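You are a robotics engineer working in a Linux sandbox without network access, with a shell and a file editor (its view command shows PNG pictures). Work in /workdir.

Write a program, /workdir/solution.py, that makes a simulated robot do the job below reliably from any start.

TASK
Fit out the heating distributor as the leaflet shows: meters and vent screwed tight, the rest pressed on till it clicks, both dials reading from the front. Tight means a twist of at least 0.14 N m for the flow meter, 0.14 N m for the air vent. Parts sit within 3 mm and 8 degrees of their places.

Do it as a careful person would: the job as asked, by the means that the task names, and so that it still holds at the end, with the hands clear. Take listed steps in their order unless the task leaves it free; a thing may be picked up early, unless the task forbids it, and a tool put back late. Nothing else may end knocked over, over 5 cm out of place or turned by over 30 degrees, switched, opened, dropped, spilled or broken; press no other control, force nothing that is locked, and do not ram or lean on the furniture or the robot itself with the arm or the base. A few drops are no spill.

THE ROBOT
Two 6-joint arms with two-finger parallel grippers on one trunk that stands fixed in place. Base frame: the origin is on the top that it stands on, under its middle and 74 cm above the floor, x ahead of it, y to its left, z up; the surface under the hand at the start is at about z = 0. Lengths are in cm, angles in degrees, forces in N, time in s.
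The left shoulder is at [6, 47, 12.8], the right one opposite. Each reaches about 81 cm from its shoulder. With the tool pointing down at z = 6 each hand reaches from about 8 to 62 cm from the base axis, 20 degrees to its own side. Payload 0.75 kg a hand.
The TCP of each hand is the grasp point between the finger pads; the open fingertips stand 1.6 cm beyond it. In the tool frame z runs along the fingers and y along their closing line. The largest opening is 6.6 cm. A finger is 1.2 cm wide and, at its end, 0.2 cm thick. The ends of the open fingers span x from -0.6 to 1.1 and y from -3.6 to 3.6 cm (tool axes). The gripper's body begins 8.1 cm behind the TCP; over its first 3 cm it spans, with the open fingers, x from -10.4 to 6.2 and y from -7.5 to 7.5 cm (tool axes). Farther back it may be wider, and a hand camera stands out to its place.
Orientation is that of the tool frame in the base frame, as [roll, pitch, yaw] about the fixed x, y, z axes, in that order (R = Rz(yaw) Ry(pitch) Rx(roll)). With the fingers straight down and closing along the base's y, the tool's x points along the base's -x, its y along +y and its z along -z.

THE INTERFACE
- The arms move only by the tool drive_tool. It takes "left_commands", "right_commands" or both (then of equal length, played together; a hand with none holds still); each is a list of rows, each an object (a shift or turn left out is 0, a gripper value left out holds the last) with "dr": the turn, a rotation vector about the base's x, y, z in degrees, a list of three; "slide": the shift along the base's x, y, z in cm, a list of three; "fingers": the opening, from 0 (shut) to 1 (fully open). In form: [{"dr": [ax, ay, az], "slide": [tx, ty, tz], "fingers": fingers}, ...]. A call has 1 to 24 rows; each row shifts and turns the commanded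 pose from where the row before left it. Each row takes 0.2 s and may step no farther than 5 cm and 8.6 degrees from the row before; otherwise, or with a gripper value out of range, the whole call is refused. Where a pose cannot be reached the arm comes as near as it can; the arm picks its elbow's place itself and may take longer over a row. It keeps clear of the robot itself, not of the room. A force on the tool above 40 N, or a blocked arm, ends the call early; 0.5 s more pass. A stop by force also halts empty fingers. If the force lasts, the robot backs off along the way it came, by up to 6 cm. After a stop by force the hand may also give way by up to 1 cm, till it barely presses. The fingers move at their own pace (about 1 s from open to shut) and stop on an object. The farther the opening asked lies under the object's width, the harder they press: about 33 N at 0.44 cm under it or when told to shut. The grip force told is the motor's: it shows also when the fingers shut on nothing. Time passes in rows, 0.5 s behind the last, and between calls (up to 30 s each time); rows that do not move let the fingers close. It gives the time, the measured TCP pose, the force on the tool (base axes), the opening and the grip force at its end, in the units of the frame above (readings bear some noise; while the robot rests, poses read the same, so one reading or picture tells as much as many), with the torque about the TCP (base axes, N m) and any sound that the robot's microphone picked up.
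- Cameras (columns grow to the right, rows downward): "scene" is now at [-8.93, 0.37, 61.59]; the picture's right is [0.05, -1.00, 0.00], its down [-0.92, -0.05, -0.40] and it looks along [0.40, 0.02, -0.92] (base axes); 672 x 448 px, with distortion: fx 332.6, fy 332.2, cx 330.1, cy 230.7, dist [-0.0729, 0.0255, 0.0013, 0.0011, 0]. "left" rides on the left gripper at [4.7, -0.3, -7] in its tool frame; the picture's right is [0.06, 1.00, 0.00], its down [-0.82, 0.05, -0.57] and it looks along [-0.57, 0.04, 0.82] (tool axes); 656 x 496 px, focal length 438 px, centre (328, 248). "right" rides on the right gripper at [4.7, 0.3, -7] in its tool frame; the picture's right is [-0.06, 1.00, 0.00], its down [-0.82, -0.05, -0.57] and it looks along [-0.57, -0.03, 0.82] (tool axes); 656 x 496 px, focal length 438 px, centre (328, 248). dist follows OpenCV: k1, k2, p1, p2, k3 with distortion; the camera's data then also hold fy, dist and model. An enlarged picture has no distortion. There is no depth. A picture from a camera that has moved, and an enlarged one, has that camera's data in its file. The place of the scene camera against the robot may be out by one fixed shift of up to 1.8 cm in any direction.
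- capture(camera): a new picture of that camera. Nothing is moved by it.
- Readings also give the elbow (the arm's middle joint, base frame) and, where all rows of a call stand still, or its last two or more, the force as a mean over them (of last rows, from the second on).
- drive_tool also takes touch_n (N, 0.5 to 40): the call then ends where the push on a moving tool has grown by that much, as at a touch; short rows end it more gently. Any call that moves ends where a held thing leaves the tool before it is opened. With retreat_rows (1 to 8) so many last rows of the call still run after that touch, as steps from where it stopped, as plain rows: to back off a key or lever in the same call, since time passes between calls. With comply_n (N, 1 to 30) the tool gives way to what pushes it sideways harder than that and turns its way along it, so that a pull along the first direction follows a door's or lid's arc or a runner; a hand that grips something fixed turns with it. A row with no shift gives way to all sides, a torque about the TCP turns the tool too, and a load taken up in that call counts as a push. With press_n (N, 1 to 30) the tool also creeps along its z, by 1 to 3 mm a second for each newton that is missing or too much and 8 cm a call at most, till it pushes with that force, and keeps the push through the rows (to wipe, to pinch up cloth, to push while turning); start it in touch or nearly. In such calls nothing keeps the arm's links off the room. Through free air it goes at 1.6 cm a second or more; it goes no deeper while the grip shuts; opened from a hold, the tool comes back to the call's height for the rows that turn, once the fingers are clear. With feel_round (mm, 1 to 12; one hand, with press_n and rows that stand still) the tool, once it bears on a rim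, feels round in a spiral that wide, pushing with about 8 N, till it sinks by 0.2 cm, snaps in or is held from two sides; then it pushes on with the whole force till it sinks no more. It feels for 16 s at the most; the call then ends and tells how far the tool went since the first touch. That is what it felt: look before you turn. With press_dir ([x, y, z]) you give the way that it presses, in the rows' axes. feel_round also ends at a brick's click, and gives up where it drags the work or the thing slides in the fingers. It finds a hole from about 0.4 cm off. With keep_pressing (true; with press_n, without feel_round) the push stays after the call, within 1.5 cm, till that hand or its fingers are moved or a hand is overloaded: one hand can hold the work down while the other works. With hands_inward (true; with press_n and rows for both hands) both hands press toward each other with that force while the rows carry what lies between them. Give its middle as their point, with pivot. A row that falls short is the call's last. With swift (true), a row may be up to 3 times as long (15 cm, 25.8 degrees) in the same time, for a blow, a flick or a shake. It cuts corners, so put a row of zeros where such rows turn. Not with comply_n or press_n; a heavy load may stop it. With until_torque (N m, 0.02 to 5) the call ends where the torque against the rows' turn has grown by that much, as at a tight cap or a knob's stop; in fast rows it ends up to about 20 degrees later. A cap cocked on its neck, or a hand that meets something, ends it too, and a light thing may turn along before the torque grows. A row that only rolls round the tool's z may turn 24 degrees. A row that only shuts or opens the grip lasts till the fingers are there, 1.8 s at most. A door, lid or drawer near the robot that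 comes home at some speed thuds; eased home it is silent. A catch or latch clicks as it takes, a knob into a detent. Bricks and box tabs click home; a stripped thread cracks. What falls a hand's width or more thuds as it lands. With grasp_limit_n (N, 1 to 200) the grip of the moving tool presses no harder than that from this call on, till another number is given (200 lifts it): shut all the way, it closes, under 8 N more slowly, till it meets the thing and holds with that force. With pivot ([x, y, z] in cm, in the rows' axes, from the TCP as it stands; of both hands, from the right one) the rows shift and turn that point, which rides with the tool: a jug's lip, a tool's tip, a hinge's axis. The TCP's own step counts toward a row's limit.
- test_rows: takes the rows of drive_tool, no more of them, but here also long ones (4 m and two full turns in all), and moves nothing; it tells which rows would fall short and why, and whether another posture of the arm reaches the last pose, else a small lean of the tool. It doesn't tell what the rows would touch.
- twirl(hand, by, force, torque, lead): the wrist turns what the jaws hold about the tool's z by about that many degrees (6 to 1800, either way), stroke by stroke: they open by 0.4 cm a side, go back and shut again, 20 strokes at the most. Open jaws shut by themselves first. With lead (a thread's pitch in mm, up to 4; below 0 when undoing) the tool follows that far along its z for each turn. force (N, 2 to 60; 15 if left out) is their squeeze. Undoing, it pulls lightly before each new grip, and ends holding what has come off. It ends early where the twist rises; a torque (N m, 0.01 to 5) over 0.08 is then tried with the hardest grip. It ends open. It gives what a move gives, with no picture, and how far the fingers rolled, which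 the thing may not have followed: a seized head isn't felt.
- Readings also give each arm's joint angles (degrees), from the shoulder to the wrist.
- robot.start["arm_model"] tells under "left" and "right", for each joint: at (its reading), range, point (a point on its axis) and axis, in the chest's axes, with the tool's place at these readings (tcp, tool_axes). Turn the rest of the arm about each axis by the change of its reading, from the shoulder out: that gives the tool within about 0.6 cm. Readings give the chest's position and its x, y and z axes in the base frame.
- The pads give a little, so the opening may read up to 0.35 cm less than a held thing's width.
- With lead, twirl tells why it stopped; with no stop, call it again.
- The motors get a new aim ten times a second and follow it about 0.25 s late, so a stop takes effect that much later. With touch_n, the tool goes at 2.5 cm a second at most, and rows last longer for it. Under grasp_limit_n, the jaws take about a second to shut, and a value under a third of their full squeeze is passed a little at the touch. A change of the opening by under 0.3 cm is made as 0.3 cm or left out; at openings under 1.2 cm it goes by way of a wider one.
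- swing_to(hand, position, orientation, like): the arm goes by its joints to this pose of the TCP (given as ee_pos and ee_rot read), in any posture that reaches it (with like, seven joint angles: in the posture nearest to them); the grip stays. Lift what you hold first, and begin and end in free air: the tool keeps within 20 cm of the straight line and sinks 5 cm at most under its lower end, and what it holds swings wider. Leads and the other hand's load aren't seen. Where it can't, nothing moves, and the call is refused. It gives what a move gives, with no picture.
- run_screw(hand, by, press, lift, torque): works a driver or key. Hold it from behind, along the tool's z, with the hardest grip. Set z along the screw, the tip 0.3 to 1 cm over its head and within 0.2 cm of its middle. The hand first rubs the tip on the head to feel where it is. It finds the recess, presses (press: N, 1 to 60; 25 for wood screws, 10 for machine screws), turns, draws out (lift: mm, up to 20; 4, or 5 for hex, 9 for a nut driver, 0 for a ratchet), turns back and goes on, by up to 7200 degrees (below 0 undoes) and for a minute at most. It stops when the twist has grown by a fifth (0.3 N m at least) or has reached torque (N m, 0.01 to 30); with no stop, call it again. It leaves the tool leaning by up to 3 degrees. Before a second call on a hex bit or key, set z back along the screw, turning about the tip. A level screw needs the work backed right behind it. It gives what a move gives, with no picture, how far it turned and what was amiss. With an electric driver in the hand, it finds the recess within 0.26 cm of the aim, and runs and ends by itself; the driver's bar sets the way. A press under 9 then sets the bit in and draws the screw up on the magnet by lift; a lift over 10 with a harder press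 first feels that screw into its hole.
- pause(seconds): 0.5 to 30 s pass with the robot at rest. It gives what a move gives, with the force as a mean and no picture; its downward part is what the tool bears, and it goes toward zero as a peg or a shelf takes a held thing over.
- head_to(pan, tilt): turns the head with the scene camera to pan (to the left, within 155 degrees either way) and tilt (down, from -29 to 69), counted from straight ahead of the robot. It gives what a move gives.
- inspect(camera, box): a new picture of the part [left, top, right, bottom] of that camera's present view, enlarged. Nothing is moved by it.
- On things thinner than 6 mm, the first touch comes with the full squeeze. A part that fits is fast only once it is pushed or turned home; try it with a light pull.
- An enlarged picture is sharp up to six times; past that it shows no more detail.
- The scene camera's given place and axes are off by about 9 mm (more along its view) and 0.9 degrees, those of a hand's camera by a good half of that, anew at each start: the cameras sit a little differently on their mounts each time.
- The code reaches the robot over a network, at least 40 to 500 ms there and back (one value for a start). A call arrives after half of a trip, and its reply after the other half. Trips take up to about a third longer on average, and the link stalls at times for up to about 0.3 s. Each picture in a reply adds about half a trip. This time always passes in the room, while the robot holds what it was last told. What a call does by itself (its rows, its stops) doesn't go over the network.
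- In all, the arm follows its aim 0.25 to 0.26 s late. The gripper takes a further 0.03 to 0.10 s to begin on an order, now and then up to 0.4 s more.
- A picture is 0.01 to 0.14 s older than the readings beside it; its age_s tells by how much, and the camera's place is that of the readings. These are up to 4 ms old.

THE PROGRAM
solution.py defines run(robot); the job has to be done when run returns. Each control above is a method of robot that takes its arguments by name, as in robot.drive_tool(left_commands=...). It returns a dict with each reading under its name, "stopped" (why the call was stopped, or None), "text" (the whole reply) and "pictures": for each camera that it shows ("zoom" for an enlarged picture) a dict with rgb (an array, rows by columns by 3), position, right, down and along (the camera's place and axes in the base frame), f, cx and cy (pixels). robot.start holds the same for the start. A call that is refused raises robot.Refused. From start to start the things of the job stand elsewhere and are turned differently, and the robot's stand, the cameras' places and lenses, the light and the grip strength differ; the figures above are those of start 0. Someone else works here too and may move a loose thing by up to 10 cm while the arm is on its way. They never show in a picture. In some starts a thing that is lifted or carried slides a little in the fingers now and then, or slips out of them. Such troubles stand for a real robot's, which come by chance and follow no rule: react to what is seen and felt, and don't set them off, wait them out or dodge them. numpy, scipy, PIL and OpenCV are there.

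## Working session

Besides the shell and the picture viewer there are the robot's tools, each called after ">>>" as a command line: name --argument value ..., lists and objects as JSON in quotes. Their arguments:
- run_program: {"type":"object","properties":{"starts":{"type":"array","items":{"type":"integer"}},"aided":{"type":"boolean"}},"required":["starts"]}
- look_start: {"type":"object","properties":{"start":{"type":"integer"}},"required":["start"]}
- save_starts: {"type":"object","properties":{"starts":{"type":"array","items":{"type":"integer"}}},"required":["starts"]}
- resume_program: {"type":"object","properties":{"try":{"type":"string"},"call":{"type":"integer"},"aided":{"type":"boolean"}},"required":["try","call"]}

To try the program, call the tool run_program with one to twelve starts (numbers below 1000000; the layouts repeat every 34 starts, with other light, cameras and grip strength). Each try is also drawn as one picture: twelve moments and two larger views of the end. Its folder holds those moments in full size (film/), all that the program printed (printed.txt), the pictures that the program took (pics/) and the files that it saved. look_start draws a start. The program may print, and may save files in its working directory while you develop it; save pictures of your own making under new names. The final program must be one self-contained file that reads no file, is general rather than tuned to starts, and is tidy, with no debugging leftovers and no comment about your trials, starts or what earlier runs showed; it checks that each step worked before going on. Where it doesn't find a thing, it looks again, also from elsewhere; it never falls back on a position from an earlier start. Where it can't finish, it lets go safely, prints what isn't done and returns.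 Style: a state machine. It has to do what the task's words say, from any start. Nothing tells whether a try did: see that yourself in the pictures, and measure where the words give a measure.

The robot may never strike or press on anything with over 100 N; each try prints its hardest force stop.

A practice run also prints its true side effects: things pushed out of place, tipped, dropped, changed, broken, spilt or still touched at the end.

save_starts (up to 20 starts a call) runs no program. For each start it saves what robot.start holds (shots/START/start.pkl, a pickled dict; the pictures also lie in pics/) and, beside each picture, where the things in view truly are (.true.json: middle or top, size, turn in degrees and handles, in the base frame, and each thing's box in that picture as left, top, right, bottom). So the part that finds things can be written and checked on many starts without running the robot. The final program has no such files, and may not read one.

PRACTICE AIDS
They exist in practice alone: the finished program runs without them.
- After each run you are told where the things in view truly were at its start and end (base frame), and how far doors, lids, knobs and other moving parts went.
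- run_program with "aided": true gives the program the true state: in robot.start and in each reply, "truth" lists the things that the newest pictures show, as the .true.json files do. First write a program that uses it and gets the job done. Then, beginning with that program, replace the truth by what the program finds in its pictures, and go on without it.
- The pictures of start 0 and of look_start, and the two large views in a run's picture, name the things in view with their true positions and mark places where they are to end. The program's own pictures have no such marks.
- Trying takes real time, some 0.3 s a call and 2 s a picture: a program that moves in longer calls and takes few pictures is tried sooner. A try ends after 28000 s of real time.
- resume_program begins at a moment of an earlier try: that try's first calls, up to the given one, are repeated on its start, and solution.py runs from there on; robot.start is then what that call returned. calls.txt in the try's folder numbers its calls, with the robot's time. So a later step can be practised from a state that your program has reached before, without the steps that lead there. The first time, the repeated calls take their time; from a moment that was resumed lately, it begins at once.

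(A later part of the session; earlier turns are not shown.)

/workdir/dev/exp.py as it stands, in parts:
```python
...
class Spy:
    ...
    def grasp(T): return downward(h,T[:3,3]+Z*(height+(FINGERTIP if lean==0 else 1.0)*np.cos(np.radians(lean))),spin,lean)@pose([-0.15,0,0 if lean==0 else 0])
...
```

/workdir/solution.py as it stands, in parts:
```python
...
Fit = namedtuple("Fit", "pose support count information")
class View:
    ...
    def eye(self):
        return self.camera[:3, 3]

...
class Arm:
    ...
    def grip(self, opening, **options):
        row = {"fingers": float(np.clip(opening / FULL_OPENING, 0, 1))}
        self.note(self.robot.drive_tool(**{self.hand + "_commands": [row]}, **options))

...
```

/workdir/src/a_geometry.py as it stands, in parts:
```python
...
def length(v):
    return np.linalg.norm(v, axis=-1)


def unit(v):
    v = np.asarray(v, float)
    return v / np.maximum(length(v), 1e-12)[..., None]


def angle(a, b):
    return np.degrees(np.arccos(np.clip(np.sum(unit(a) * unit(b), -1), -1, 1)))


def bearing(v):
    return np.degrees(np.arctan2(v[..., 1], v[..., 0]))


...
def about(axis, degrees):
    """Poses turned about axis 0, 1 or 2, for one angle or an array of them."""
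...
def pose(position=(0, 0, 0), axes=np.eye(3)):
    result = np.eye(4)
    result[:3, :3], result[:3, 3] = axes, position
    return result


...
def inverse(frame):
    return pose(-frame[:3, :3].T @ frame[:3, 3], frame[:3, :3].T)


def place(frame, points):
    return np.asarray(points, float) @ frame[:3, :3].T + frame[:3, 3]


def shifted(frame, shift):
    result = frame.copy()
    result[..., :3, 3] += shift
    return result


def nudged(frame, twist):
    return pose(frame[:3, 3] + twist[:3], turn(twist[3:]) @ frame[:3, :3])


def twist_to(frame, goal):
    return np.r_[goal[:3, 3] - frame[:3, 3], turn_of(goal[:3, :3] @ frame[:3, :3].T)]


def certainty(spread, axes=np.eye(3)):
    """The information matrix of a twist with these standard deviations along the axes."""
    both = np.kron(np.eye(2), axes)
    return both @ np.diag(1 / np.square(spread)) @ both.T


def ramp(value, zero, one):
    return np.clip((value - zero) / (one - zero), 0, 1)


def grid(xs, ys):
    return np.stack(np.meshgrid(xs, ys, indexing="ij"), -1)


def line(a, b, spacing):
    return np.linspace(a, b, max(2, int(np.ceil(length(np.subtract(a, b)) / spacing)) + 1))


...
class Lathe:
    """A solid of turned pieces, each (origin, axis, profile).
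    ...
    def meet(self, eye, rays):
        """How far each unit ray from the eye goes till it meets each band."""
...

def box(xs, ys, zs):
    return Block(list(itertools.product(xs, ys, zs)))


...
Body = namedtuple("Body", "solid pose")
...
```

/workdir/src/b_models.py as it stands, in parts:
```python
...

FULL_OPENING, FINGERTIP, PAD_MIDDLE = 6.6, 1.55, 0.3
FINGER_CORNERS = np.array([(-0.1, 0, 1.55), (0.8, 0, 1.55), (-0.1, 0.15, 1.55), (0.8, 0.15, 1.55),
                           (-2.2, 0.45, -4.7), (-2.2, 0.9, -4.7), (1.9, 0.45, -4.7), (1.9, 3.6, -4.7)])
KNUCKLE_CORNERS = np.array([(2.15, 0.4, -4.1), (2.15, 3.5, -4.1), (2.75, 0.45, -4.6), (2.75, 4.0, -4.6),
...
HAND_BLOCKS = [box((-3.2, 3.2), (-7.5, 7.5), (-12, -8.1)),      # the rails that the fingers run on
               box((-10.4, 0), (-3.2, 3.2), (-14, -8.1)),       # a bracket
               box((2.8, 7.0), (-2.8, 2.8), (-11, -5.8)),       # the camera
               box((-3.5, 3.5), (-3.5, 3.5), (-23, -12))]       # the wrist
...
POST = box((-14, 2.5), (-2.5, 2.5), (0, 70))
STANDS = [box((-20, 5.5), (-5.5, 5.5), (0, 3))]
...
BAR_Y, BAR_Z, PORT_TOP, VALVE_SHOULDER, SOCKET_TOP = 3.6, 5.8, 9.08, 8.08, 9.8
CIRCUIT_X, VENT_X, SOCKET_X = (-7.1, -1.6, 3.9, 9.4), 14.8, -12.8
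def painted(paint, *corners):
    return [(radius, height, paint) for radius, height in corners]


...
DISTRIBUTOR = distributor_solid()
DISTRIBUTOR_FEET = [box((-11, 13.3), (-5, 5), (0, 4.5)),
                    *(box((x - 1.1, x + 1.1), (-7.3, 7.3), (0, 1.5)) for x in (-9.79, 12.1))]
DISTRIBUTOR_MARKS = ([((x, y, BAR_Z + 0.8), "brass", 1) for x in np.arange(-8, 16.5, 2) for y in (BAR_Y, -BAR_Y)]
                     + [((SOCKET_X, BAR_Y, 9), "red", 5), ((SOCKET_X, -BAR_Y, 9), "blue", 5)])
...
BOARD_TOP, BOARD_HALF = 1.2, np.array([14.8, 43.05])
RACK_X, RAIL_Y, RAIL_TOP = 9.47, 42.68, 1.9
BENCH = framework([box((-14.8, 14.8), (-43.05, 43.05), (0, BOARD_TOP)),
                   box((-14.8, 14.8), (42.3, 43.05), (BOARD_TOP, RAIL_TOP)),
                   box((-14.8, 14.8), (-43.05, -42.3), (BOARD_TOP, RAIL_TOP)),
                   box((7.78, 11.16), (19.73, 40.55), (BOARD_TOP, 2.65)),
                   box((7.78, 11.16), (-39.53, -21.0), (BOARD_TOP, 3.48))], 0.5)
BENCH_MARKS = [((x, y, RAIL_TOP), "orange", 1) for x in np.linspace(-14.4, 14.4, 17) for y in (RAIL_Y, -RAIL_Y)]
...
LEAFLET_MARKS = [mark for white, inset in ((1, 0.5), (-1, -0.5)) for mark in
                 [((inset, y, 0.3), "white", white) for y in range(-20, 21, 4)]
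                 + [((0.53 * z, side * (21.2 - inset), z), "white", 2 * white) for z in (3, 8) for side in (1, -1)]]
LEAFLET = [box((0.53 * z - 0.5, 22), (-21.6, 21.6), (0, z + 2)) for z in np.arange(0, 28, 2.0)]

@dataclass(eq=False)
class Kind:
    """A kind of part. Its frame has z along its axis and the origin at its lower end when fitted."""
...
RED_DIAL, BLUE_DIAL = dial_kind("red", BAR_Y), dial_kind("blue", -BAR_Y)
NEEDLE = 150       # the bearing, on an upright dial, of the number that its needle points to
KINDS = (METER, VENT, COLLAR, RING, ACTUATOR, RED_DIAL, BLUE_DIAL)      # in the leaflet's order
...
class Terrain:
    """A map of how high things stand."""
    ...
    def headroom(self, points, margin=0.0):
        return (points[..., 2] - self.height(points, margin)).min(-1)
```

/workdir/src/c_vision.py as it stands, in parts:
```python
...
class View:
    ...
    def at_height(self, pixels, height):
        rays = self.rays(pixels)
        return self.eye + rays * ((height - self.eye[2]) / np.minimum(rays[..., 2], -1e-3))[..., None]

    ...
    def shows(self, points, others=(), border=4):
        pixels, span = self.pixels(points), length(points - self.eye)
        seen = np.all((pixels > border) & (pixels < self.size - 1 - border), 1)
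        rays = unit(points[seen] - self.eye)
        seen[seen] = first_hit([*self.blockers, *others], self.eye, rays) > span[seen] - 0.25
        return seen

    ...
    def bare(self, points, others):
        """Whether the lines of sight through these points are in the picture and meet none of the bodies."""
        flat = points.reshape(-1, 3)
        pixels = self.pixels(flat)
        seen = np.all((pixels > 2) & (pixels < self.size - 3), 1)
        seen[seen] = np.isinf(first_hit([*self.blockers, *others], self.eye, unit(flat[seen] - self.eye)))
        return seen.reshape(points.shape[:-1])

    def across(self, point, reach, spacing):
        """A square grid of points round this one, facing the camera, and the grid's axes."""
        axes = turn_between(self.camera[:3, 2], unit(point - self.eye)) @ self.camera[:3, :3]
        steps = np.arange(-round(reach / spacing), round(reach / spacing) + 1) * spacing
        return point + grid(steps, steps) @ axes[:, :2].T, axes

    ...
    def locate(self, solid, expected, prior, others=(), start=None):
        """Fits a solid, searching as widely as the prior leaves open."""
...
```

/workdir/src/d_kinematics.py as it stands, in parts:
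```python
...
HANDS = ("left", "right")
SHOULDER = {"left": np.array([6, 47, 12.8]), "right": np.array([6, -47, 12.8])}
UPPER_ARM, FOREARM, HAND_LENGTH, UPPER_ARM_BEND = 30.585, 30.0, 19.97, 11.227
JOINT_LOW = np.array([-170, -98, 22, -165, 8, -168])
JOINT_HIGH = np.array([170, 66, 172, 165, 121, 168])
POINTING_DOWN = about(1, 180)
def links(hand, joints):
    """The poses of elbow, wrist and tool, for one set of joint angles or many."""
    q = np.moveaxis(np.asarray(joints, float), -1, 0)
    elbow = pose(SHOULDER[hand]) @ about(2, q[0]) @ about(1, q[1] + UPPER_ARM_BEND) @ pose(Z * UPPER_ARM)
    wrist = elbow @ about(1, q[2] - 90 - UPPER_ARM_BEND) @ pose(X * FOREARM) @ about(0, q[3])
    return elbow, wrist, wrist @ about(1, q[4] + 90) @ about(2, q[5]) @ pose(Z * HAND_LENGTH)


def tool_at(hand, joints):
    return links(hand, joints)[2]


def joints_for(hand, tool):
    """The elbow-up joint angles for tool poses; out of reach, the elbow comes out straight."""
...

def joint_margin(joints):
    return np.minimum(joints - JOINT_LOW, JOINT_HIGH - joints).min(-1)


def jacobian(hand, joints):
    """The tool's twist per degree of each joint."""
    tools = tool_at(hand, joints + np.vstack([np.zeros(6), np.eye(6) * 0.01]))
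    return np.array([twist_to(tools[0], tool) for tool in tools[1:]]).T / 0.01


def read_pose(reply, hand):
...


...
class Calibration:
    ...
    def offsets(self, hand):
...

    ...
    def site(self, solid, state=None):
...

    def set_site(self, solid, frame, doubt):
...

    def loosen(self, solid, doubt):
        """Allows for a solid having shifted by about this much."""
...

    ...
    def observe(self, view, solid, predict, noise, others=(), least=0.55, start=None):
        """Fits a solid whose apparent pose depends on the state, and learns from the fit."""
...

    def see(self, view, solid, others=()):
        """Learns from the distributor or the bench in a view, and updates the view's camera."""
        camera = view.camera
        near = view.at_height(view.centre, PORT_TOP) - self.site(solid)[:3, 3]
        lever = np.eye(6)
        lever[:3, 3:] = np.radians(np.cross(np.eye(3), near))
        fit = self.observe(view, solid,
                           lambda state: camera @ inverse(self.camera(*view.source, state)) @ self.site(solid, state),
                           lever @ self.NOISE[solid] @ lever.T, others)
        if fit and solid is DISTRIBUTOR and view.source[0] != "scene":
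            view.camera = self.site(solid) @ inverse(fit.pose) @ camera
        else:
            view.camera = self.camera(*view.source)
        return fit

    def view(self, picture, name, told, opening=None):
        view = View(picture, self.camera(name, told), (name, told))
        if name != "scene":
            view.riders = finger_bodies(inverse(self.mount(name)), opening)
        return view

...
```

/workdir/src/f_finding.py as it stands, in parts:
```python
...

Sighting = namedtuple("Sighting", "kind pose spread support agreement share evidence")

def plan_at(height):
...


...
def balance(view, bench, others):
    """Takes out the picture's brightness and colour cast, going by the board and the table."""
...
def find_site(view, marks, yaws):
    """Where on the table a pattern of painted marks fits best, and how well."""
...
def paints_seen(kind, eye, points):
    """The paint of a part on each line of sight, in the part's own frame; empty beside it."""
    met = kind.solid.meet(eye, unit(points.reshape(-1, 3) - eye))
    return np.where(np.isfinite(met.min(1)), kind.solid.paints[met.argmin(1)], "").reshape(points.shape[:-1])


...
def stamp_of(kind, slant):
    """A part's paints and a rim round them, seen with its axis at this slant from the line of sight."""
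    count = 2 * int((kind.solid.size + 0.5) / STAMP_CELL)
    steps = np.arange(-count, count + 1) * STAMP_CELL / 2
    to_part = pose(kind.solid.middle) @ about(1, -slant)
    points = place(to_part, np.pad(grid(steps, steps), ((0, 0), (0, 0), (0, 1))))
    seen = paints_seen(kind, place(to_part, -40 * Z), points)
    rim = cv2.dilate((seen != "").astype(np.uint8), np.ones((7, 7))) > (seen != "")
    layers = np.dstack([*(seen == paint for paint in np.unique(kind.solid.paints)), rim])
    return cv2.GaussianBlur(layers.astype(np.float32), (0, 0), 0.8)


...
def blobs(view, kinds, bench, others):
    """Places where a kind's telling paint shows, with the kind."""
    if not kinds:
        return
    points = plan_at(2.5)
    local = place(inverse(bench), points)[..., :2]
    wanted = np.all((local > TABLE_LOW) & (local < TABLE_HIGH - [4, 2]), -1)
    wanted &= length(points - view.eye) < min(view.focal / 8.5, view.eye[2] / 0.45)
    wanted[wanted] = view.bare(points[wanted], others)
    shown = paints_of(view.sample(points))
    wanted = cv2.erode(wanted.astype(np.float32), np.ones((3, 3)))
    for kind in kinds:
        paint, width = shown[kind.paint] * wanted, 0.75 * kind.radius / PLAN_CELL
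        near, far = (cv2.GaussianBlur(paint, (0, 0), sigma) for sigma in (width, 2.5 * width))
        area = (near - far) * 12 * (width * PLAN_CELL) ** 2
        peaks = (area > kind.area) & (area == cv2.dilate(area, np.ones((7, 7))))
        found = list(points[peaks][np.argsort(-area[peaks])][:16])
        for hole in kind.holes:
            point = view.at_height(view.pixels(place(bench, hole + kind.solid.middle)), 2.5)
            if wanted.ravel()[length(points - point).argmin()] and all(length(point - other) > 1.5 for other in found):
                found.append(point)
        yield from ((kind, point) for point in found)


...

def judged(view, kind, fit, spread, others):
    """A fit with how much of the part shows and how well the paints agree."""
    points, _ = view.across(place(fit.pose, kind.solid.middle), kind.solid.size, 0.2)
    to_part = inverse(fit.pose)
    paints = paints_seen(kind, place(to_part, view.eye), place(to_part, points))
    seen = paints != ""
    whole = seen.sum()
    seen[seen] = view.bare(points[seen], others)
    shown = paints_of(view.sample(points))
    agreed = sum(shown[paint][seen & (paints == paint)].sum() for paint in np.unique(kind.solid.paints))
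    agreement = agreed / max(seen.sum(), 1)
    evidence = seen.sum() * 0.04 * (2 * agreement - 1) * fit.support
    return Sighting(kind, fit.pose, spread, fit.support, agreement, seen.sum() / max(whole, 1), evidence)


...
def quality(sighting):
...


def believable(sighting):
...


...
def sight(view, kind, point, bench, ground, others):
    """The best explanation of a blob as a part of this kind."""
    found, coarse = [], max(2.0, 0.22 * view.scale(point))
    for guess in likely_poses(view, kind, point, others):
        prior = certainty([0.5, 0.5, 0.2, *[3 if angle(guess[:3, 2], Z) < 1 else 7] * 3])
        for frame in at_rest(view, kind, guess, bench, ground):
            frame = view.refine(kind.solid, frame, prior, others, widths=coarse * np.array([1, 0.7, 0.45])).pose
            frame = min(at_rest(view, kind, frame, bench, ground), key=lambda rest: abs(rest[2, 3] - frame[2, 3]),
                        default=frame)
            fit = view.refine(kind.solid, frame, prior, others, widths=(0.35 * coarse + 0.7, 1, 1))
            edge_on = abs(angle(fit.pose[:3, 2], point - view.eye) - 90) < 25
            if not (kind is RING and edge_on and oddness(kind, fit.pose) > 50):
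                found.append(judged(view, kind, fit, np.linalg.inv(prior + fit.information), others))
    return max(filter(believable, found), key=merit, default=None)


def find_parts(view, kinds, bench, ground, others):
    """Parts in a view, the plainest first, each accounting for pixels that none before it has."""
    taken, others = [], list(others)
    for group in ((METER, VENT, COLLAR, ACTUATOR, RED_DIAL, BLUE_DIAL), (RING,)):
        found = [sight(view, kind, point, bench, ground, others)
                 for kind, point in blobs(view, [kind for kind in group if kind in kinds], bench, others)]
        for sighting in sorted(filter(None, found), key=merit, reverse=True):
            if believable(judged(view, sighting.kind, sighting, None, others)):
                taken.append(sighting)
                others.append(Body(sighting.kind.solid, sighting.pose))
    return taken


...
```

```bash
cd /workdir && python3 - <<'EOF'
import re
def sub(f,a,b,n=1):
    s=open(f).read(); assert s.count(a)>=1,(f,a); open(f,'w').write(s.replace(a,b) if n==0 else s.replace(a,b,n))
# geometry
sub('src/a_geometry.py','''def box(xs, ys, zs):''','''def lattice(corners, counts):
    """Points on the faces of a block whose eight corners come in the order of a box's."""
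    shares = [np.linspace((1, 0), (0, 1), count) for count in counts]
    points = np.einsum("ai,bj,ck,ijkx->abcx", *shares, np.reshape(corners, (2, 2, 2, 3)))
    points[1:-1, 1:-1, 1:-1] = np.nan
    return points[np.isfinite(points[..., 0])]


def box(xs, ys, zs):''')
sub('src/a_geometry.py','''def shifted(frame, shift):''','''def place_all(frames, points):
    """The points as each of many poses places them."""
    return points @ np.swapaxes(frames[..., :3, :3], -1, -2) + frames[..., None, :3, 3]


def shifted(frame, shift):''')
# models
sub('src/b_models.py','FULL_OPENING, FINGERTIP, PAD_MIDDLE = 6.6, 1.55, 0.3','FULL_OPENING, FINGERTIP = 6.6, 1.55')
sub('src/b_models.py','(-2.2, 0.45, -4.7), (-2.2, 0.9, -4.7), (1.9, 0.45, -4.7), (1.9, 3.6, -4.7)])','(-2.2, 0.45, -4.7), (1.9, 0.45, -4.7), (-2.2, 0.9, -4.7), (1.9, 3.6, -4.7)])')
s=open('src/b_models.py').read()
a=s.index('@dataclass(eq=False)\nclass Kind'); b=s.index('NEEDLE = 150')
s=s[:a]+'''Grip = namedtuple("Grip", "height depth offset floor")
# The pads take a part's axis at `height`, their tips reaching `depth` past that point,
# which lies at `offset` along the tool's x. No fingertip comes lower on the part than `floor`.


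@dataclass(eq=False)
class Kind:
    """A kind of part. Its frame has z along its axis and the origin at its lower end when fitted."""
    name: str
    profile: list
    grip: Grip
    seats: list             # its origin when home, in the distributor's frame
    entry: float            # how far over home it must be to clear its seat,
    mouth: float            # to begin its close fit,
    perch: float            # and at most, when it rests in its seat before it is driven home
    paint: str              # the paint that gives it away, and the least area of it that shows
    area: float
    tilts: tuple            # how it may come to rest, the usual ways first
    holes: tuple = ()       # its origin when it stands in a rack, in the bench's frame

    def __post_init__(self):
        self.solid = Lathe([((0, 0, 0), Z, self.profile)], spacing=0.12)
        self.radius, self.height = np.array([corner[:2] for corner in self.profile]).max(0)


def dial_kind(colour, y):
    profile = (painted("grey", (0, 0), (0.4, 0)) + painted(colour, (0.4, 2.0), (2.0, 2.0), (2.0, 3.25))
               + painted("white", (1.72, 3.38), (0, 3.38)))
    return Kind(colour + " dial", profile, Grip(2.6, 0.6, 0.15, 1.0), [(SOCKET_X, y, SOCKET_TOP - 2.0)],
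                entry=2.0, mouth=2.0, perch=1.2, paint=colour, area=0.8,
                tilts=((0, 51, 180), (15, 32, 70, 90, 110, 160)), holes=[(RACK_X, y, 1.48) for y in (-30.3, -23.4)])


STEM = painted("brass", (0, 0), (0.46, 0), (0.61, 0.15))
METER = Kind("flow meter",
             STEM + painted("black", (0.61, 1.22), (1.17, 1.22), (1.17, 3.27), (1.02, 3.43))
             + painted("clear", (0.69, 3.43), (0.69, 6.6), (0.5, 6.8), (0, 6.8)),
             Grip(2.45, 0.6, 0.15, 1.5), [(x, BAR_Y, PORT_TOP - 1.22) for x in CIRCUIT_X],
             entry=1.22, mouth=1.22, perch=0.75, paint="black", area=1.5,
             tilts=((0, 92), (75, 108)), holes=[(RACK_X, 21.73 + 5.6 * k, 1.42) for k in range(4)])
VENT = Kind("air vent",
            STEM + painted("brass", (0.61, 1.22), (1.38, 1.22), (1.38, 5.0), (1.18, 5.2))
            + painted("black", (0.5, 5.2), (0.5, 5.9), (0, 5.9)),
            Grip(3.3, 0.8, 0.15, 1.5), [(VENT_X, BAR_Y, PORT_TOP - 1.22)],
            entry=1.22, mouth=1.22, perch=0.75, paint="brass", area=2.0,
            tilts=((0, 90), (75, 105)), holes=[(RACK_X, -37.17, 2.24)])
COLLAR = Kind("lock collar",
              painted("red", (1.25, 0), (1.7, 0), (1.7, 1.23), (1.35, 1.27), (1.25, 1.16), (1.25, 0)),
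              Grip(0.7, 0.5, 0.25, 0.22), [(x, BAR_Y, PORT_TOP) for x in CIRCUIT_X],
              entry=5.7, mouth=2.3, perch=1.0, paint="red", area=0.9, tilts=((0,), (15, 30, 45, 60, 88)))
RING = Kind("adaptor ring",
            painted("grey", (1.04, 0), (1.61, 0), (1.61, 0.88), (1.49, 1.01), (1.16, 1.01), (1.04, 0.88), (1.04, 0)),
            Grip(0.6, 0.45, 0.25, 0.18), [(x, -BAR_Y, VALVE_SHOULDER) for x in CIRCUIT_X],
            entry=1.75, mouth=1.2, perch=0.7, paint="grey", area=0.9, tilts=((0,), (15, 30, 45, 60, 88)))
ACTUATOR = Kind("actuator head",
                painted("hollow", (0, 1.5), (1.65, 1.5)) + painted("white", (1.65, 0), (2.0, 0), (2.0, 4.5), (1.7, 4.8))
                + painted("blue", (0.9, 4.8), (0.9, 5.03), (0, 5.03)),
                Grip(2.6, 0.9, 0.2, 1.0), [(x, -BAR_Y, VALVE_SHOULDER) for x in CIRCUIT_X],
                entry=1.75, mouth=1.05, perch=0.7, paint="white", area=3.5, tilts=((0, 90, 180), (18, 72, 108, 162)))
RED_DIAL, BLUE_DIAL = dial_kind("red", BAR_Y), dial_kind("blue", -BAR_Y)
DIALS, THREADED, HOOPS = (RED_DIAL, BLUE_DIAL), (METER, VENT), (COLLAR, RING)
RESTS_ON = {COLLAR: METER, ACTUATOR: RING}
'''+s[b:]
open('src/b_models.py','w').write(s)
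# calibration: keep the view in the arm's own frame and return the fitted site
s=open('src/d_kinematics.py').read()
a=s.index('    def see(self, view, solid'); b=s.index('    def view(self, picture')
s=s[:a]+'''    def see(self, view, solid, others=()):
        """Learns from the distributor or the bench in a view, and gives its pose as that view has it."""
        camera = view.camera
        near = view.at_height(view.centre, PORT_TOP) - self.site(solid)[:3, 3]
        lever = np.eye(6)
        lever[:3, 3:] = np.radians(np.cross(np.eye(3), near))
        fit = self.observe(view, solid,
                           lambda state: camera @ inverse(self.camera(*view.source, state)) @ self.site(solid, state),
                           lever @ self.NOISE[solid] @ lever.T, others)
        view.camera = self.camera(*view.source)
        return fit and fit._replace(pose=view.camera @ inverse(camera) @ fit.pose)

'''+s[b:]
s=s.replace('''def jacobian(hand, joints):''','''def within_reach(hand, tool):
    """A tool pose, leaned outward about its TCP if the wrist can't get there otherwise."""
    out = tool[:3, 3] - SHOULDER[hand]
    widest = (out @ out + HAND_LENGTH ** 2 - WRIST_REACH ** 2) / (2 * length(out) * HAND_LENGTH)
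    excess = angle(tool[:3, 2], out) - np.degrees(np.arccos(np.clip(widest, -1, 1)))
    return nudged(tool, np.r_[0, 0, 0, unit(np.cross(tool[:3, 2], out)) * max(excess, 0)])


def jacobian(hand, joints):''')
s=s.replace('''JOINT_LOW = np''','''WRIST_REACH = 60.05
JOINT_LOW = np''')
s=s.replace('''def joint_margin(joints):
    return np.minimum(joints - JOINT_LOW, JOINT_HIGH - joints).min(-1)
''','''def joint_margins(joints):
    return np.minimum(joints - JOINT_LOW, JOINT_HIGH - joints)
''')
open('src/d_kinematics.py','w').write(s)
# judged: depth-aware choice
sub('src/f_finding.py','''def judged(view, kind, fit, spread, others):
    """A fit with how much of the part shows and how well the paints agree."""
    points, _ = view.across(place(fit.pose, kind.solid.middle), kind.solid.size, 0.2)
    to_part = inverse(fit.pose)
    paints = paints_seen(kind, place(to_part, view.eye), place(to_part, points))
    seen = paints != ""
    whole = seen.sum()
    seen[seen] = view.bare(points[seen], others)
''','''def judged(view, kind, fit, others, in_front=False):
    """A fit with how much of the part shows and how well the paints agree.

    Unless it is known to be `in_front` of them, it gets no credit for pixels that other bodies may fill.
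    """
    points, _ = view.across(place(fit.pose, kind.solid.middle), kind.solid.size, 0.2)
    to_part = inverse(fit.pose)
    paints, depths = paints_seen(kind, place(to_part, view.eye), place(to_part, points))
    seen = paints != ""
    whole = seen.sum()
    points[seen] = view.eye + unit(points[seen] - view.eye) * depths[seen, None]
    seen[seen] = (view.shows if in_front else view.bare)(points[seen], others)
''')
sub('src/f_finding.py','return Sighting(kind, fit.pose, spread, fit.support,','return Sighting(kind, fit.pose, fit.support,')
sub('src/f_finding.py','"kind pose spread support','"kind pose support')
sub('src/f_finding.py','judged(view, kind, fit, np.linalg.inv(prior + fit.information), others)','judged(view, kind, fit, others)')
sub('src/f_finding.py','judged(view, sighting.kind, sighting, None, others)','judged(view, sighting.kind, sighting, others)')
sub('src/f_finding.py','''    """The paint of a part on each line of sight, in the part's own frame; empty beside it."""
    met = kind.solid.meet(eye, unit(points.reshape(-1, 3) - eye))
    return np.where(np.isfinite(met.min(1)), kind.solid.paints[met.argmin(1)], "").reshape(points.shape[:-1])''',
'''    """The paint and the distance of a part on each line of sight, in the part's own frame; no paint beside it."""
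    met = kind.solid.meet(eye, unit(points.reshape(-1, 3) - eye)).reshape(*points.shape[:-1], -1)
    return np.where(np.isfinite(met.min(-1)), kind.solid.paints[met.argmin(-1)], ""), met.min(-1)''')
sub('src/f_finding.py','seen = paints_seen(kind, place(to_part, -40 * Z), points)','seen, _ = paints_seen(kind, place(to_part, -40 * Z), points)')
sub('src/f_finding.py','''    if not kinds:
        return
    points = plan_at(2.5)''','''    if not kinds:
        return
    points = plan_at(2.5)''')
EOF
cat > src/e_arm.py <<'EOF'
# ------------------------------------------------------------------- the arm

STIFFNESS = np.radians([43, 265, 227, 10.4, 37, 10.4]) * 100    # N cm per degree of each joint
HAND_WEIGHT = 6.5
ROW_SHIFT, ROW_TURN, CALL_ROWS = 4.0, 8.3, 24


class Mishap(Exception):
    """A step didn't go as it should."""


def joint_loads(hand, joints, force, point):
    """The torque in N cm that each joint needs for the tool to put a force on a point."""
    slopes = jacobian(hand, joints)
    return np.degrees(slopes[:3].T @ force) + slopes[3:].T @ np.cross(point - tool_at(hand, joints)[:3, 3], force)


def lag(hand, joints, ways):
    """By how much the command leads each joint when that last moved this way (-1 to 1)."""
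    elbow, wrist, tool = links(hand, joints)
    out, hand_middle = about(2, joints[0])[:3, 0], wrist[:3, 3] * 0.55 + tool[:3, 3] * 0.45
    masses = ((0.8, SHOULDER[hand] * 0.3 + elbow[:3, 3] * 0.7), (0.75, (elbow + wrist)[:3, 3] / 2), (0.7, hand_middle))
    load = sum(0.0981 * mass * (centre - SHOULDER[hand]) @ out for mass, centre in masses)
    sag = wrist[:3, :2].T @ np.cross(hand_middle - wrist[:3, 3], HAND_WEIGHT * Z) / STIFFNESS[3:5]
    middle = np.array([0, -0.19 * load, -0.43, *sag, 0])
    return middle + ways * np.array([0.13, 0.56 + 0.1 * load, 0.43, 0.17, 0.23, 0.16])


class Arm:
    """Moves one arm in true joint angles, allowing for its offsets, sag and friction."""

    def __init__(self, robot, hand, calibration):
        self.robot, self.hand, self.calibration = robot, hand, calibration
        self.sounds = ""
        self.note(robot.start)
        self.resume()

    def note(self, reply):
        self.read = joints_for(self.hand, read_pose(reply, self.hand))
        self.opening, self.torque = reply[self.hand + "_width"], np.array(reply[self.hand + "_torque"])
        self.sounds += str(reply.get("heard") or "")

    def resume(self):
        """Takes the command to be where the arm stands, as it is at the start and after a stop."""
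        self.command = tool_at(self.hand, self.read + lag(self.hand, self.read, np.zeros(6)))

    @property
    def joints(self):
        return self.read + self.calibration.offsets(self.hand)

    @property
    def tool(self):
        return tool_at(self.hand, self.joints)

    def send(self, rows, **options):
        reply = self.robot.drive_tool(**{self.hand + "_commands": rows}, **options)
        self.note(reply)
        if reply["stopped"]:
            self.resume()
            raise Mishap(reply["stopped"])

    def drive(self, commands, opening=None):
        """Leads the command through these poses."""
        rows, last = [], self.command
        for goal in commands:
            twist = twist_to(last, goal)
            count = int(max(length(twist[:3]) / ROW_SHIFT, length(twist[3:]) / ROW_TURN)) + 1
            rows += [{"slide": (twist[:3] / count).tolist(), "dr": (twist[3:] / count).tolist()} for _ in range(count)]
            last = goal
        if opening is not None:
            rows[0]["fingers"] = min(opening / FULL_OPENING, 1.0)
        for first in range(0, len(rows), CALL_ROWS):
            self.send(rows[first:first + CALL_ROWS])
        self.command = last

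    def follow(self, path, opening=None, pace=1.0, free=True):
        """Runs through true joint angles. In `free` air it learns from where the arm comes to rest."""
        path = np.vstack([self.joints, path]) - self.calibration.offsets(self.hand)
        commands = []
        for a, b in zip(path, path[1:]):
            ways = np.clip((b - a) / 0.08, -1, 1)
            trail = tool_at(self.hand, np.linspace(a, b, 5))
            twists = np.array([twist_to(p, q) for p, q in zip(trail, trail[1:])])
            count = max(length(twists[:, :3]).sum() / ROW_SHIFT, length(twists[:, 3:]).sum() / ROW_TURN) / pace
            stops = np.linspace(a, b, int(1.1 * count) + 2)[1:]
            commands += [tool_at(self.hand, stop + lag(self.hand, stop, ways)) for stop in stops]
        self.drive(commands, opening)
        if free:
            moved = np.abs(path[-1] - path[-2]) > 0.3
            self.command = tool_at(self.hand, joints_for(self.hand, self.command) + 0.6 * moved * (self.read - path[-1]))

    def glide(self, *goals, step=1.5, **options):
        """Moves the tool along straight lines through true poses."""
        tools = [self.tool]
        for goal in goals:
            start, twist = tools[-1], twist_to(tools[-1], goal)
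            count = int(max(length(twist[:3]) / step, length(twist[3:]) / 7)) + 1
            tools += [nudged(start, twist * (k + 1) / count) for k in range(count)]
        self.follow([joints_for(self.hand, within_reach(self.hand, tool)) for tool in tools[1:]], **options)

    def miss(self, goal):
        """How far the tool is from a pose, a degree counting as a millimetre."""
        twist = twist_to(self.tool, within_reach(self.hand, goal))
        return max(length(twist[:3]), length(twist[3:]) / 10)

    def settle(self, goal, tolerance=0.08, tries=5):
        for _ in range(tries):
            if self.miss(goal) > tolerance:
                self.glide(goal)

    def push(self, goal, force, point):
        """Holds the tool at a pose while it puts a force on a point, winding the joints up to match."""
        joints = joints_for(self.hand, goal) - self.calibration.offsets(self.hand)
        wind = joint_loads(self.hand, joints, force, point) / STIFFNESS
        self.drive([tool_at(self.hand, joints + wind + lag(self.hand, joints, np.clip(wind / 0.2, -1, 1)))])

    def open(self, opening):
        self.send([{"fingers": min(opening / FULL_OPENING, 1.0)}])

    def shut(self, force):
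        self.send([{"fingers": 0.0}], grasp_limit_n=force)

    def look(self):
        reply = self.robot.capture(camera=self.hand)
        self.sounds += str(reply.get("heard") or "")
        return self.calibration.view(reply["pictures"][self.hand], self.hand, self.read, self.opening)


EOF
cat > src/g_world.py <<'EOF'
# ----------------------------------------------------------------- the world

# How far a part may be from where it is thought to be, as shifts and turns.
ROUGHLY, NEARLY = [0.6, 0.6, 0.2, 6, 6, 6], [0.2, 0.2, 0.12, 3, 3, 3]


@dataclass(eq=False)
class Part:
    kind: Kind
    pose: np.ndarray        # in the base frame; on a seat, in the distributor's frame
    trust: float = 0.0
    seat: int = None
    home: bool = False
    turned: float = 0.0     # how far it has been screwed in


def tidied(kind, frame):
    """A part's pose with y level. Hoops are the same either way up, and what nearly stands, stands."""
    axis = frame[:3, 2] * (-1 if kind in HOOPS and frame[2, 2] < 0 else 1)
    tilt = angle(axis, Z)
    tilt = 0 if tilt < 3 else 180 if tilt > 177 else tilt
    return pose(place(frame, kind.solid.middle)) @ about(2, bearing(axis)) @ about(1, tilt) @ pose(-kind.solid.middle)


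class World:
    """Where things are, as far as the cameras have told."""

    def __init__(self, calibration):
        self.calibration = calibration
        self.parts = []         # all but the one in the hand
        self.blanks = []        # kinds and places where a near look found nothing
        self.leaflet = self.distributor = self.bench = self.ground = None

    def find_sites(self, view):
        """Finds the bench and the distributor in a scene view, and tells whether both are there."""
        balance(view, pose((32, 0, 0)), [])
        bench, bench_score = find_site(view, BENCH_MARKS, np.arange(-30, 31, 1.5))
        balance(view, bench, [])
        distributor, score = find_site(view, DISTRIBUTOR_MARKS, np.arange(0, 360, 3))
        if bench_score < 0.08 or score < 0.4:
            return False
        self.calibration.set_site(BENCH, bench, 2)
        self.calibration.set_site(DISTRIBUTOR, distributor, 2)
        found = self.learn_sites(view)
        self.find_leaflet(view)
        return found

    def learn_sites(self, view):
        found = self.calibration.see(view, DISTRIBUTOR)
        self.calibration.see(view, BENCH, [Body(DISTRIBUTOR, self.calibration.site(DISTRIBUTOR))])
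        self.distributor, self.bench = self.calibration.site(DISTRIBUTOR), self.calibration.site(BENCH)
        self.ground = Terrain([Body(block, self.bench) for block in BENCH.blocks])
        return found is not None

    def find_leaflet(self, view):
        self.leaflet, _ = find_site(view, LEAFLET_MARKS, bearing(self.bench[:3, 0]) + np.arange(-6, 6.1, 1.5))

    def seat(self, kind, index):
        return self.distributor @ pose(kind.seats[index])

    def pose_of(self, part):
        return part.pose if part.seat is None else self.distributor @ part.pose

    def middle_of(self, part):
        return place(self.pose_of(part), part.kind.solid.middle)

    def loose(self, kind):
        return [part for part in self.parts if part.kind is kind and part.seat is None]

    def seated(self, kind, index):
        return next((part for part in self.parts if part.kind is kind and part.seat == index), None)

    def is_home(self, kind, index):
        return any(part.home for part in self.parts if part.kind is kind and part.seat == index)

    def bodies_of(self, parts):
        return [Body(part.kind.solid, self.pose_of(part)) for part in parts]

    def bodies(self, but=()):
        """Everything that stands on the bench and the table."""
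        return [Body(DISTRIBUTOR, self.distributor), *(Body(block, self.distributor) for block in DISTRIBUTOR_FEET),
                *(Body(block, self.leaflet) for block in LEAFLET), *(Body(block, np.eye(4)) for block in STANDS),
                *self.bodies_of(part for part in self.parts if part not in but)]

    def terrain(self, but=()):
        return Terrain([*self.bodies(but), Body(POST, np.eye(4)), *(Body(block, self.bench) for block in BENCH.blocks)])

    def occluders(self, but=()):
        return [Body(DISTRIBUTOR, self.distributor), *(Body(block, self.bench) for block in BENCH.blocks),
                *self.bodies_of(part for part in self.parts if part not in but)]

    def prepare(self, view, held=()):
        """Balances a view's colours and learns where the distributor is now, if that shows."""
        balance(view, self.bench, [*self.bodies(), *held])
        self.calibration.loosen(DISTRIBUTOR, 0.12)
        fit = self.calibration.see(view, DISTRIBUTOR, [*self.bodies_of(self.parts), *held])
        if fit:
            self.distributor = self.calibration.site(DISTRIBUTOR) if view.source[0] == "scene" else fit.pose
        return fit

    def track(self, view, kind, frame, prior, but=()):
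        """A part's sighting near where it is expected, or None."""
        others = self.occluders(but)
        sighting = judged(view, kind, view.locate(kind.solid, frame, prior, others), others, in_front=True)
        return sighting if believable(sighting) else None

    def spot(self, view, part, spread, afresh=False):
        """Looks for a part near its place and takes over what is seen; `afresh`, however it may be turned."""
        kind = part.kind
        found = [self.track(view, kind, self.pose_of(part), certainty(spread), [part])]
        if afresh and part.seat is None:
            fresh = sight(view, kind, self.middle_of(part), self.bench, self.ground, self.bodies([part]))
            found.append(fresh and self.track(view, kind, fresh.pose, certainty(NEARLY), [part]))
        best = max(filter(None, found), key=merit, default=None)
        if best:
            part.trust = quality(best) + 0.3
            part.pose = tidied(kind, best.pose) if part.seat is None else inverse(self.distributor) @ best.pose
        return best is not None

    def forget(self, part):
        self.parts.remove(part)
        self.blanks.append((part.kind, self.middle_of(part)))

    def is_gone(self, view, part):
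        """Whether the part's place shows clearly, and without it."""
        fit = Fit(self.pose_of(part), 1.0, 0, None)
        sighting = judged(view, part.kind, fit, self.occluders([part]), in_front=True)
        return sighting.share > 0.6 and sighting.agreement < 0.35

    def missing(self, kind):
        return len(kind.seats) - sum(part.kind is kind for part in self.parts)

    def check_neighbours(self, view, part):
        """Brings the loose parts round this one up to date, and notices ones that were hidden."""
        for other in list(self.parts):
            near = other.seat is None and other is not part and length(self.middle_of(other) - self.middle_of(part)) < 12
            if near and not self.spot(view, other, ROUGHLY) and self.is_gone(view, other):
                self.parts.remove(other)
        self.survey(view, [kind for kind in KINDS if self.missing(kind) > 0], known=self.parts)

    def survey(self, view, kinds=KINDS, known=()):
        """Takes in the loose parts that a view shows, leaving the `known` ones as they are."""
        unsure = [part for part in self.parts if part.seat is None and part not in known]
        sightings = find_parts(view, kinds, self.bench, self.ground, self.bodies(unsure))
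        for kind in kinds:
            fresh = [Part(kind, tidied(kind, found.pose), quality(found)) for found in sightings if found.kind is kind]
            for part in fresh:
                part.trust -= 0.3 * sum(blank is kind and length(point - self.middle_of(part)) < 1.5
                                        for blank, point in self.blanks)
            for part in self.loose(kind):
                twin = next((new for new in fresh if length(self.middle_of(new) - self.middle_of(part)) < 2), None)
                if twin:
                    twin.trust = max(twin.trust, part.trust)
                if part in unsure and (twin or self.is_gone(view, part)):
                    self.parts.remove(part)
                elif twin:
                    fresh.remove(twin)
            self.parts += [part for part in fresh if part.trust > 1.15]
            doubtful = sorted((part for part in self.loose(kind) if part not in known), key=lambda part: part.trust)
            for part in doubtful[:max(-self.missing(kind), 0)]:
                self.parts.remove(part)


EOF
cat > src/h_planning.py <<'EOF'
# ------------------------------------------------------------------ planning
# A grasp is the tool's pose in the part's frame. It leans from the part's axis about the line
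# that the fingers close along; spun about that axis, it is the same grasp.

LEANS = np.arange(-180, 180, 5.0)
STAND_OFF = 7.0
FINGER_POINTS = np.vstack([lattice(FINGER_CORNERS, (12, 2, 4)),
                           lattice(box((1.2, 2.75), (0.4, 4.2), (-8.1, -4.1)).corners, (2, 4, 3))])
BODY_POINTS = np.vstack([lattice(block.corners, 2 + (np.ptp(block.corners, axis=0) / 2.2).astype(int))
                         for block in HAND_BLOCKS])
# How wide a gap the fingers leave round a part, how far they then keep from other things, and what that costs.
FINGER_ROOM = ((0.55, 0.4, 0), (0.45, 0.2, 0.5), (0.35, 0, 1.5), (0.2, 0, 3))
SET_DOWN_COST, REGRASP_COST = 2.0, 1.2
SPOT_AREAS = ((20, 0), (12, 0), (19, 8), (19, -8), (11, 9), (11, -9), (24, 22), (24, -22), (31, 35), (31, -35))

Stance = namedtuple("Stance", "hand tool opening")


def finger_points(opening):
    points = FINGER_POINTS + Y * opening / 2
    return np.vstack([points, points * [1, -1, 1]])


def backed_off(tool, distance):
    return tool @ pose(-Z * distance)


@functools.cache
def grasps_of(kind):
    height, depth, offset, floor = kind.grip
    grasps = pose(Z * height) @ about(1, LEANS) @ POINTING_DOWN @ pose((-offset, 0, depth - FINGERTIP))
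    lowest = place_all(grasps, FINGER_CORNERS[:2])[..., 2].min(1)
    grasps[:, 2, 3] += np.maximum(floor - lowest, 0) * (np.abs(LEANS) <= 65)
    return grasps


def strain(hand, tools):
    """What it costs the arm to take up these poses."""
    joints = joints_for(hand, tools)
    margins = joint_margins(joints)
    cost = 2 * np.sum(ramp(margins, 14, 0) ** 2, -1) + np.abs(joints[..., 3]) / 250 + np.abs(joints[..., 5]) / 600
    return np.where(margins.min(-1) > 3, cost, np.inf)


def crowding(terrain, kind, tools):
    """What the things round the hand cost at these poses, and how far it may open there."""
    cost, opening = np.full(len(tools), np.inf), np.zeros(len(tools))
    left = np.flatnonzero(terrain.headroom(place_all(tools, finger_points(2 * kind.radius + 0.3))) > 0.05)
    body = place_all(tools[left], np.vstack([BODY_POINTS, BODY_POINTS[::3] - Z * STAND_OFF]))
    clear = terrain.headroom(body, 0.8) > 0.5
    left, snug = left[clear], 1.5 * ramp(terrain.headroom(body[clear], 1.6), 1.6, 0.4)
    for gap, margin, price in FINGER_ROOM:
        clear = terrain.headroom(place_all(tools[left], finger_points(2 * (kind.radius + gap))), margin) > 0.05
        cost[left[clear]], opening[left[clear]] = price + snug[clear], 2 * (kind.radius + gap)
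        left, snug = left[~clear], snug[~clear]
    sight_line = line((4.7, 0, -7 - STAND_OFF), (0, 0, 0), 0.7)
    return cost + 1.5 * (terrain.headroom(place_all(tools, sight_line)) < 0), opening


def rated(hand, kind, frame, grasps, terrain, step=10):
    """Costs, tool poses and openings for grasps (rows) spun round a part's axis (columns)."""
    tools = frame @ about(2, np.arange(0, 360, step)) @ grasps[:, None]
    slant, cant = angle(tools[..., :3, 2], -Z), np.degrees(np.abs(np.arcsin(np.clip(tools[..., 2, 1], -1, 1))))
    cost, opening = np.where((slant < 76) & (cant < 41), (slant / 40) ** 2 + (cant / 15) ** 2, np.inf), 0 * slant
    live = np.isfinite(cost)
    cost[live] += (strain(hand, tools[live]) + strain(hand, shifted(tools[live], 1.5 * Z))) / 2
    live = np.isfinite(cost)
    if live.any():
        extra, opening[live] = crowding(terrain, kind, tools[live])
        cost[live] += extra
    return cost, tools, opening


def longest_stroke(hand, cost, tools):
    """The indices of the longest clockwise run of spins that the arm can turn through."""
    joints, count = joints_for(hand, tools), len(tools)
    usable = np.isfinite(cost) & (cost < cost.min() + 2)
    best, run = [], []
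    for index in np.arange(2 * count, 0, -1) % count:
        if not usable[index] or (run and np.abs(joints[index] - joints[run[-1]]).max() > 35):
            run = []
        if usable[index]:
            run.append(index)
            best = max(best, run[:], key=len)
    return best[:count]


def driving_costs(hand, kind, seat, terrain):
    """What it costs with each grasp to screw or press a part home."""
    costs = np.full(len(LEANS), np.inf)
    near = np.flatnonzero(np.abs(LEANS) <= 35)
    for index, cost, tools in zip(near, *rated(hand, kind, seat, grasps_of(kind)[near], terrain)[:2]):
        if kind in THREADED or kind in DIALS:
            stroke = longest_stroke(hand, cost, tools)
            if len(stroke) > 4:
                costs[index] = cost[stroke].mean() + 25 / len(stroke) + (LEANS[index] / 10) ** 2
        else:
            costs[index] = cost.min() + (LEANS[index] / 12) ** 2
    return costs


def flat_spots(terrain, ground, reach):
    """One place in each area where the ground is flat and bare that far round."""
    ring = np.vstack([about(2, np.arange(0, 360, 10))[:, :3, 0] * radius for radius in line(0, reach, 0.5)])
    for area in SPOT_AREAS:
        points = np.pad(area + grid(*[np.arange(-4.5, 5, 1.5)] * 2).reshape(-1, 2), ((0, 0), (0, 1)))
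        points[:, 2] = ground.height(points)
        around = points[:, None] + ring
        flat = (np.abs(terrain.height(around) - points[:, 2:]).max(1) < 0.1) & (points[:, 2] < BOARD_TOP + 0.1)
        if flat.any():
            clutter = np.mean(terrain.height(points[:, None] + 2 * ring * [1, 1, 0]) > BOARD_TOP + 0.1, 1)
            yield points[flat][np.argmin((length(points[:, :2] - area) + 25 * clutter)[flat])]


def resting_poses(kind, terrain, ground, lying):
    """Poses to set a part down in on its way, each with the risk that it doesn't stay so."""
    skin, risk = kind.solid.skin(0.5), 2.0 if kind in THREADED else 0.5 if kind in DIALS else 0.0
    found = [(pose(point), risk) for point in flat_spots(terrain, ground, kind.radius + 1.2)]
    for point in flat_spots(terrain, ground, kind.solid.size + 0.8) if lying else ():
        for heading in range(0, 360, 30):
            frame = pose(point) @ about(2, heading) @ about(1, 90) @ pose(-Z * kind.grip.height)
            found.append((shifted(frame, Z * (point[2] - place(frame, skin)[:, 2].min())), 1.0))
    return found


class Plan:
    """The cheapest ways to bring a part of some kind home in one seat, by way of the table if need be."""

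    def __init__(self, world, kind, index):
        self.world, self.kind, self.index = world, kind, index
        self.grasps = grasps_of(kind)
        terrain, seat = self.terrain(), world.seat(kind, index)
        self.driving = {hand: driving_costs(hand, kind, seat, terrain) for hand in HANDS}
        self.perched = REGRASP_COST + min(costs.min() for costs in self.driving.values())
        self.direct = {hand: rated(hand, kind, seat, self.grasps, terrain, 20)[0].min(1)
                       + np.minimum(self.driving[hand], self.perched) for hand in HANDS}
        self.onward, self.spots = self.direct, []

    def terrain(self, part=None):
        return self.world.terrain([part, self.world.seated(self.kind, self.index)])

    def add_spots(self, part):
        """Works out what it costs to go on from each place where the part could be set down."""
        terrain, lying = self.terrain(part), angle(part.pose[:3, 2], Z) > 60
        poses = resting_poses(self.kind, terrain, self.world.ground, lying)
        costs = np.reshape([[rated(hand, self.kind, frame, self.grasps, terrain, 30)[0].min(1) for hand in HANDS]
                            for frame, _ in poses], (len(poses), len(HANDS), len(LEANS)))
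        direct = onward = np.array([self.direct[hand] for hand in HANDS])
        for _ in range(3):
            values = np.add((costs + onward).min((1, 2)), [risk for _, risk in poses]) + SET_DOWN_COST
            onward = np.minimum(direct, (costs + values[:, None, None]).min(0, initial=np.inf))
        self.onward = dict(zip(HANDS, onward))
        self.spots = [(frame, value) for (frame, _), value in zip(poses, values) if np.isfinite(value)]

    def best_pick(self, part, arms):
        """The cost of the whole way and the stance to take hold of the part in."""
        terrain, frame, best = self.terrain(part), self.world.pose_of(part), (np.inf, None)
        if part.seat is None:
            frame = shifted(frame, Z * max(0, -self.world.ground.headroom(place(frame, self.kind.solid.skin(0.5)), -0.2))
                            * (angle(frame[:3, 2], Z) > 10 or frame[2, 3] < BOARD_TOP))
        for hand, arm in arms.items():
            cost, tools, opening = rated(hand, self.kind, frame, self.grasps, terrain)
            cost += (self.onward if part.seat is None else self.driving)[hand][:, None]
            cost += 0.3 * ramp(np.abs(joints_for(hand, tools) - arm.joints).max(-1), 0, 40)
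            index = np.unravel_index(cost.argmin(), cost.shape)
            if cost[index] < best[0]:
                best = cost[index], Stance(hand, tools[index], opening[index])
        return best

    def driving_cost(self, hand, grasp):
        lean = np.degrees(np.arctan2(-grasp[0, 2], -grasp[2, 2]) if False else 0)
        return lean

EOF
```

```text
(no output)
```

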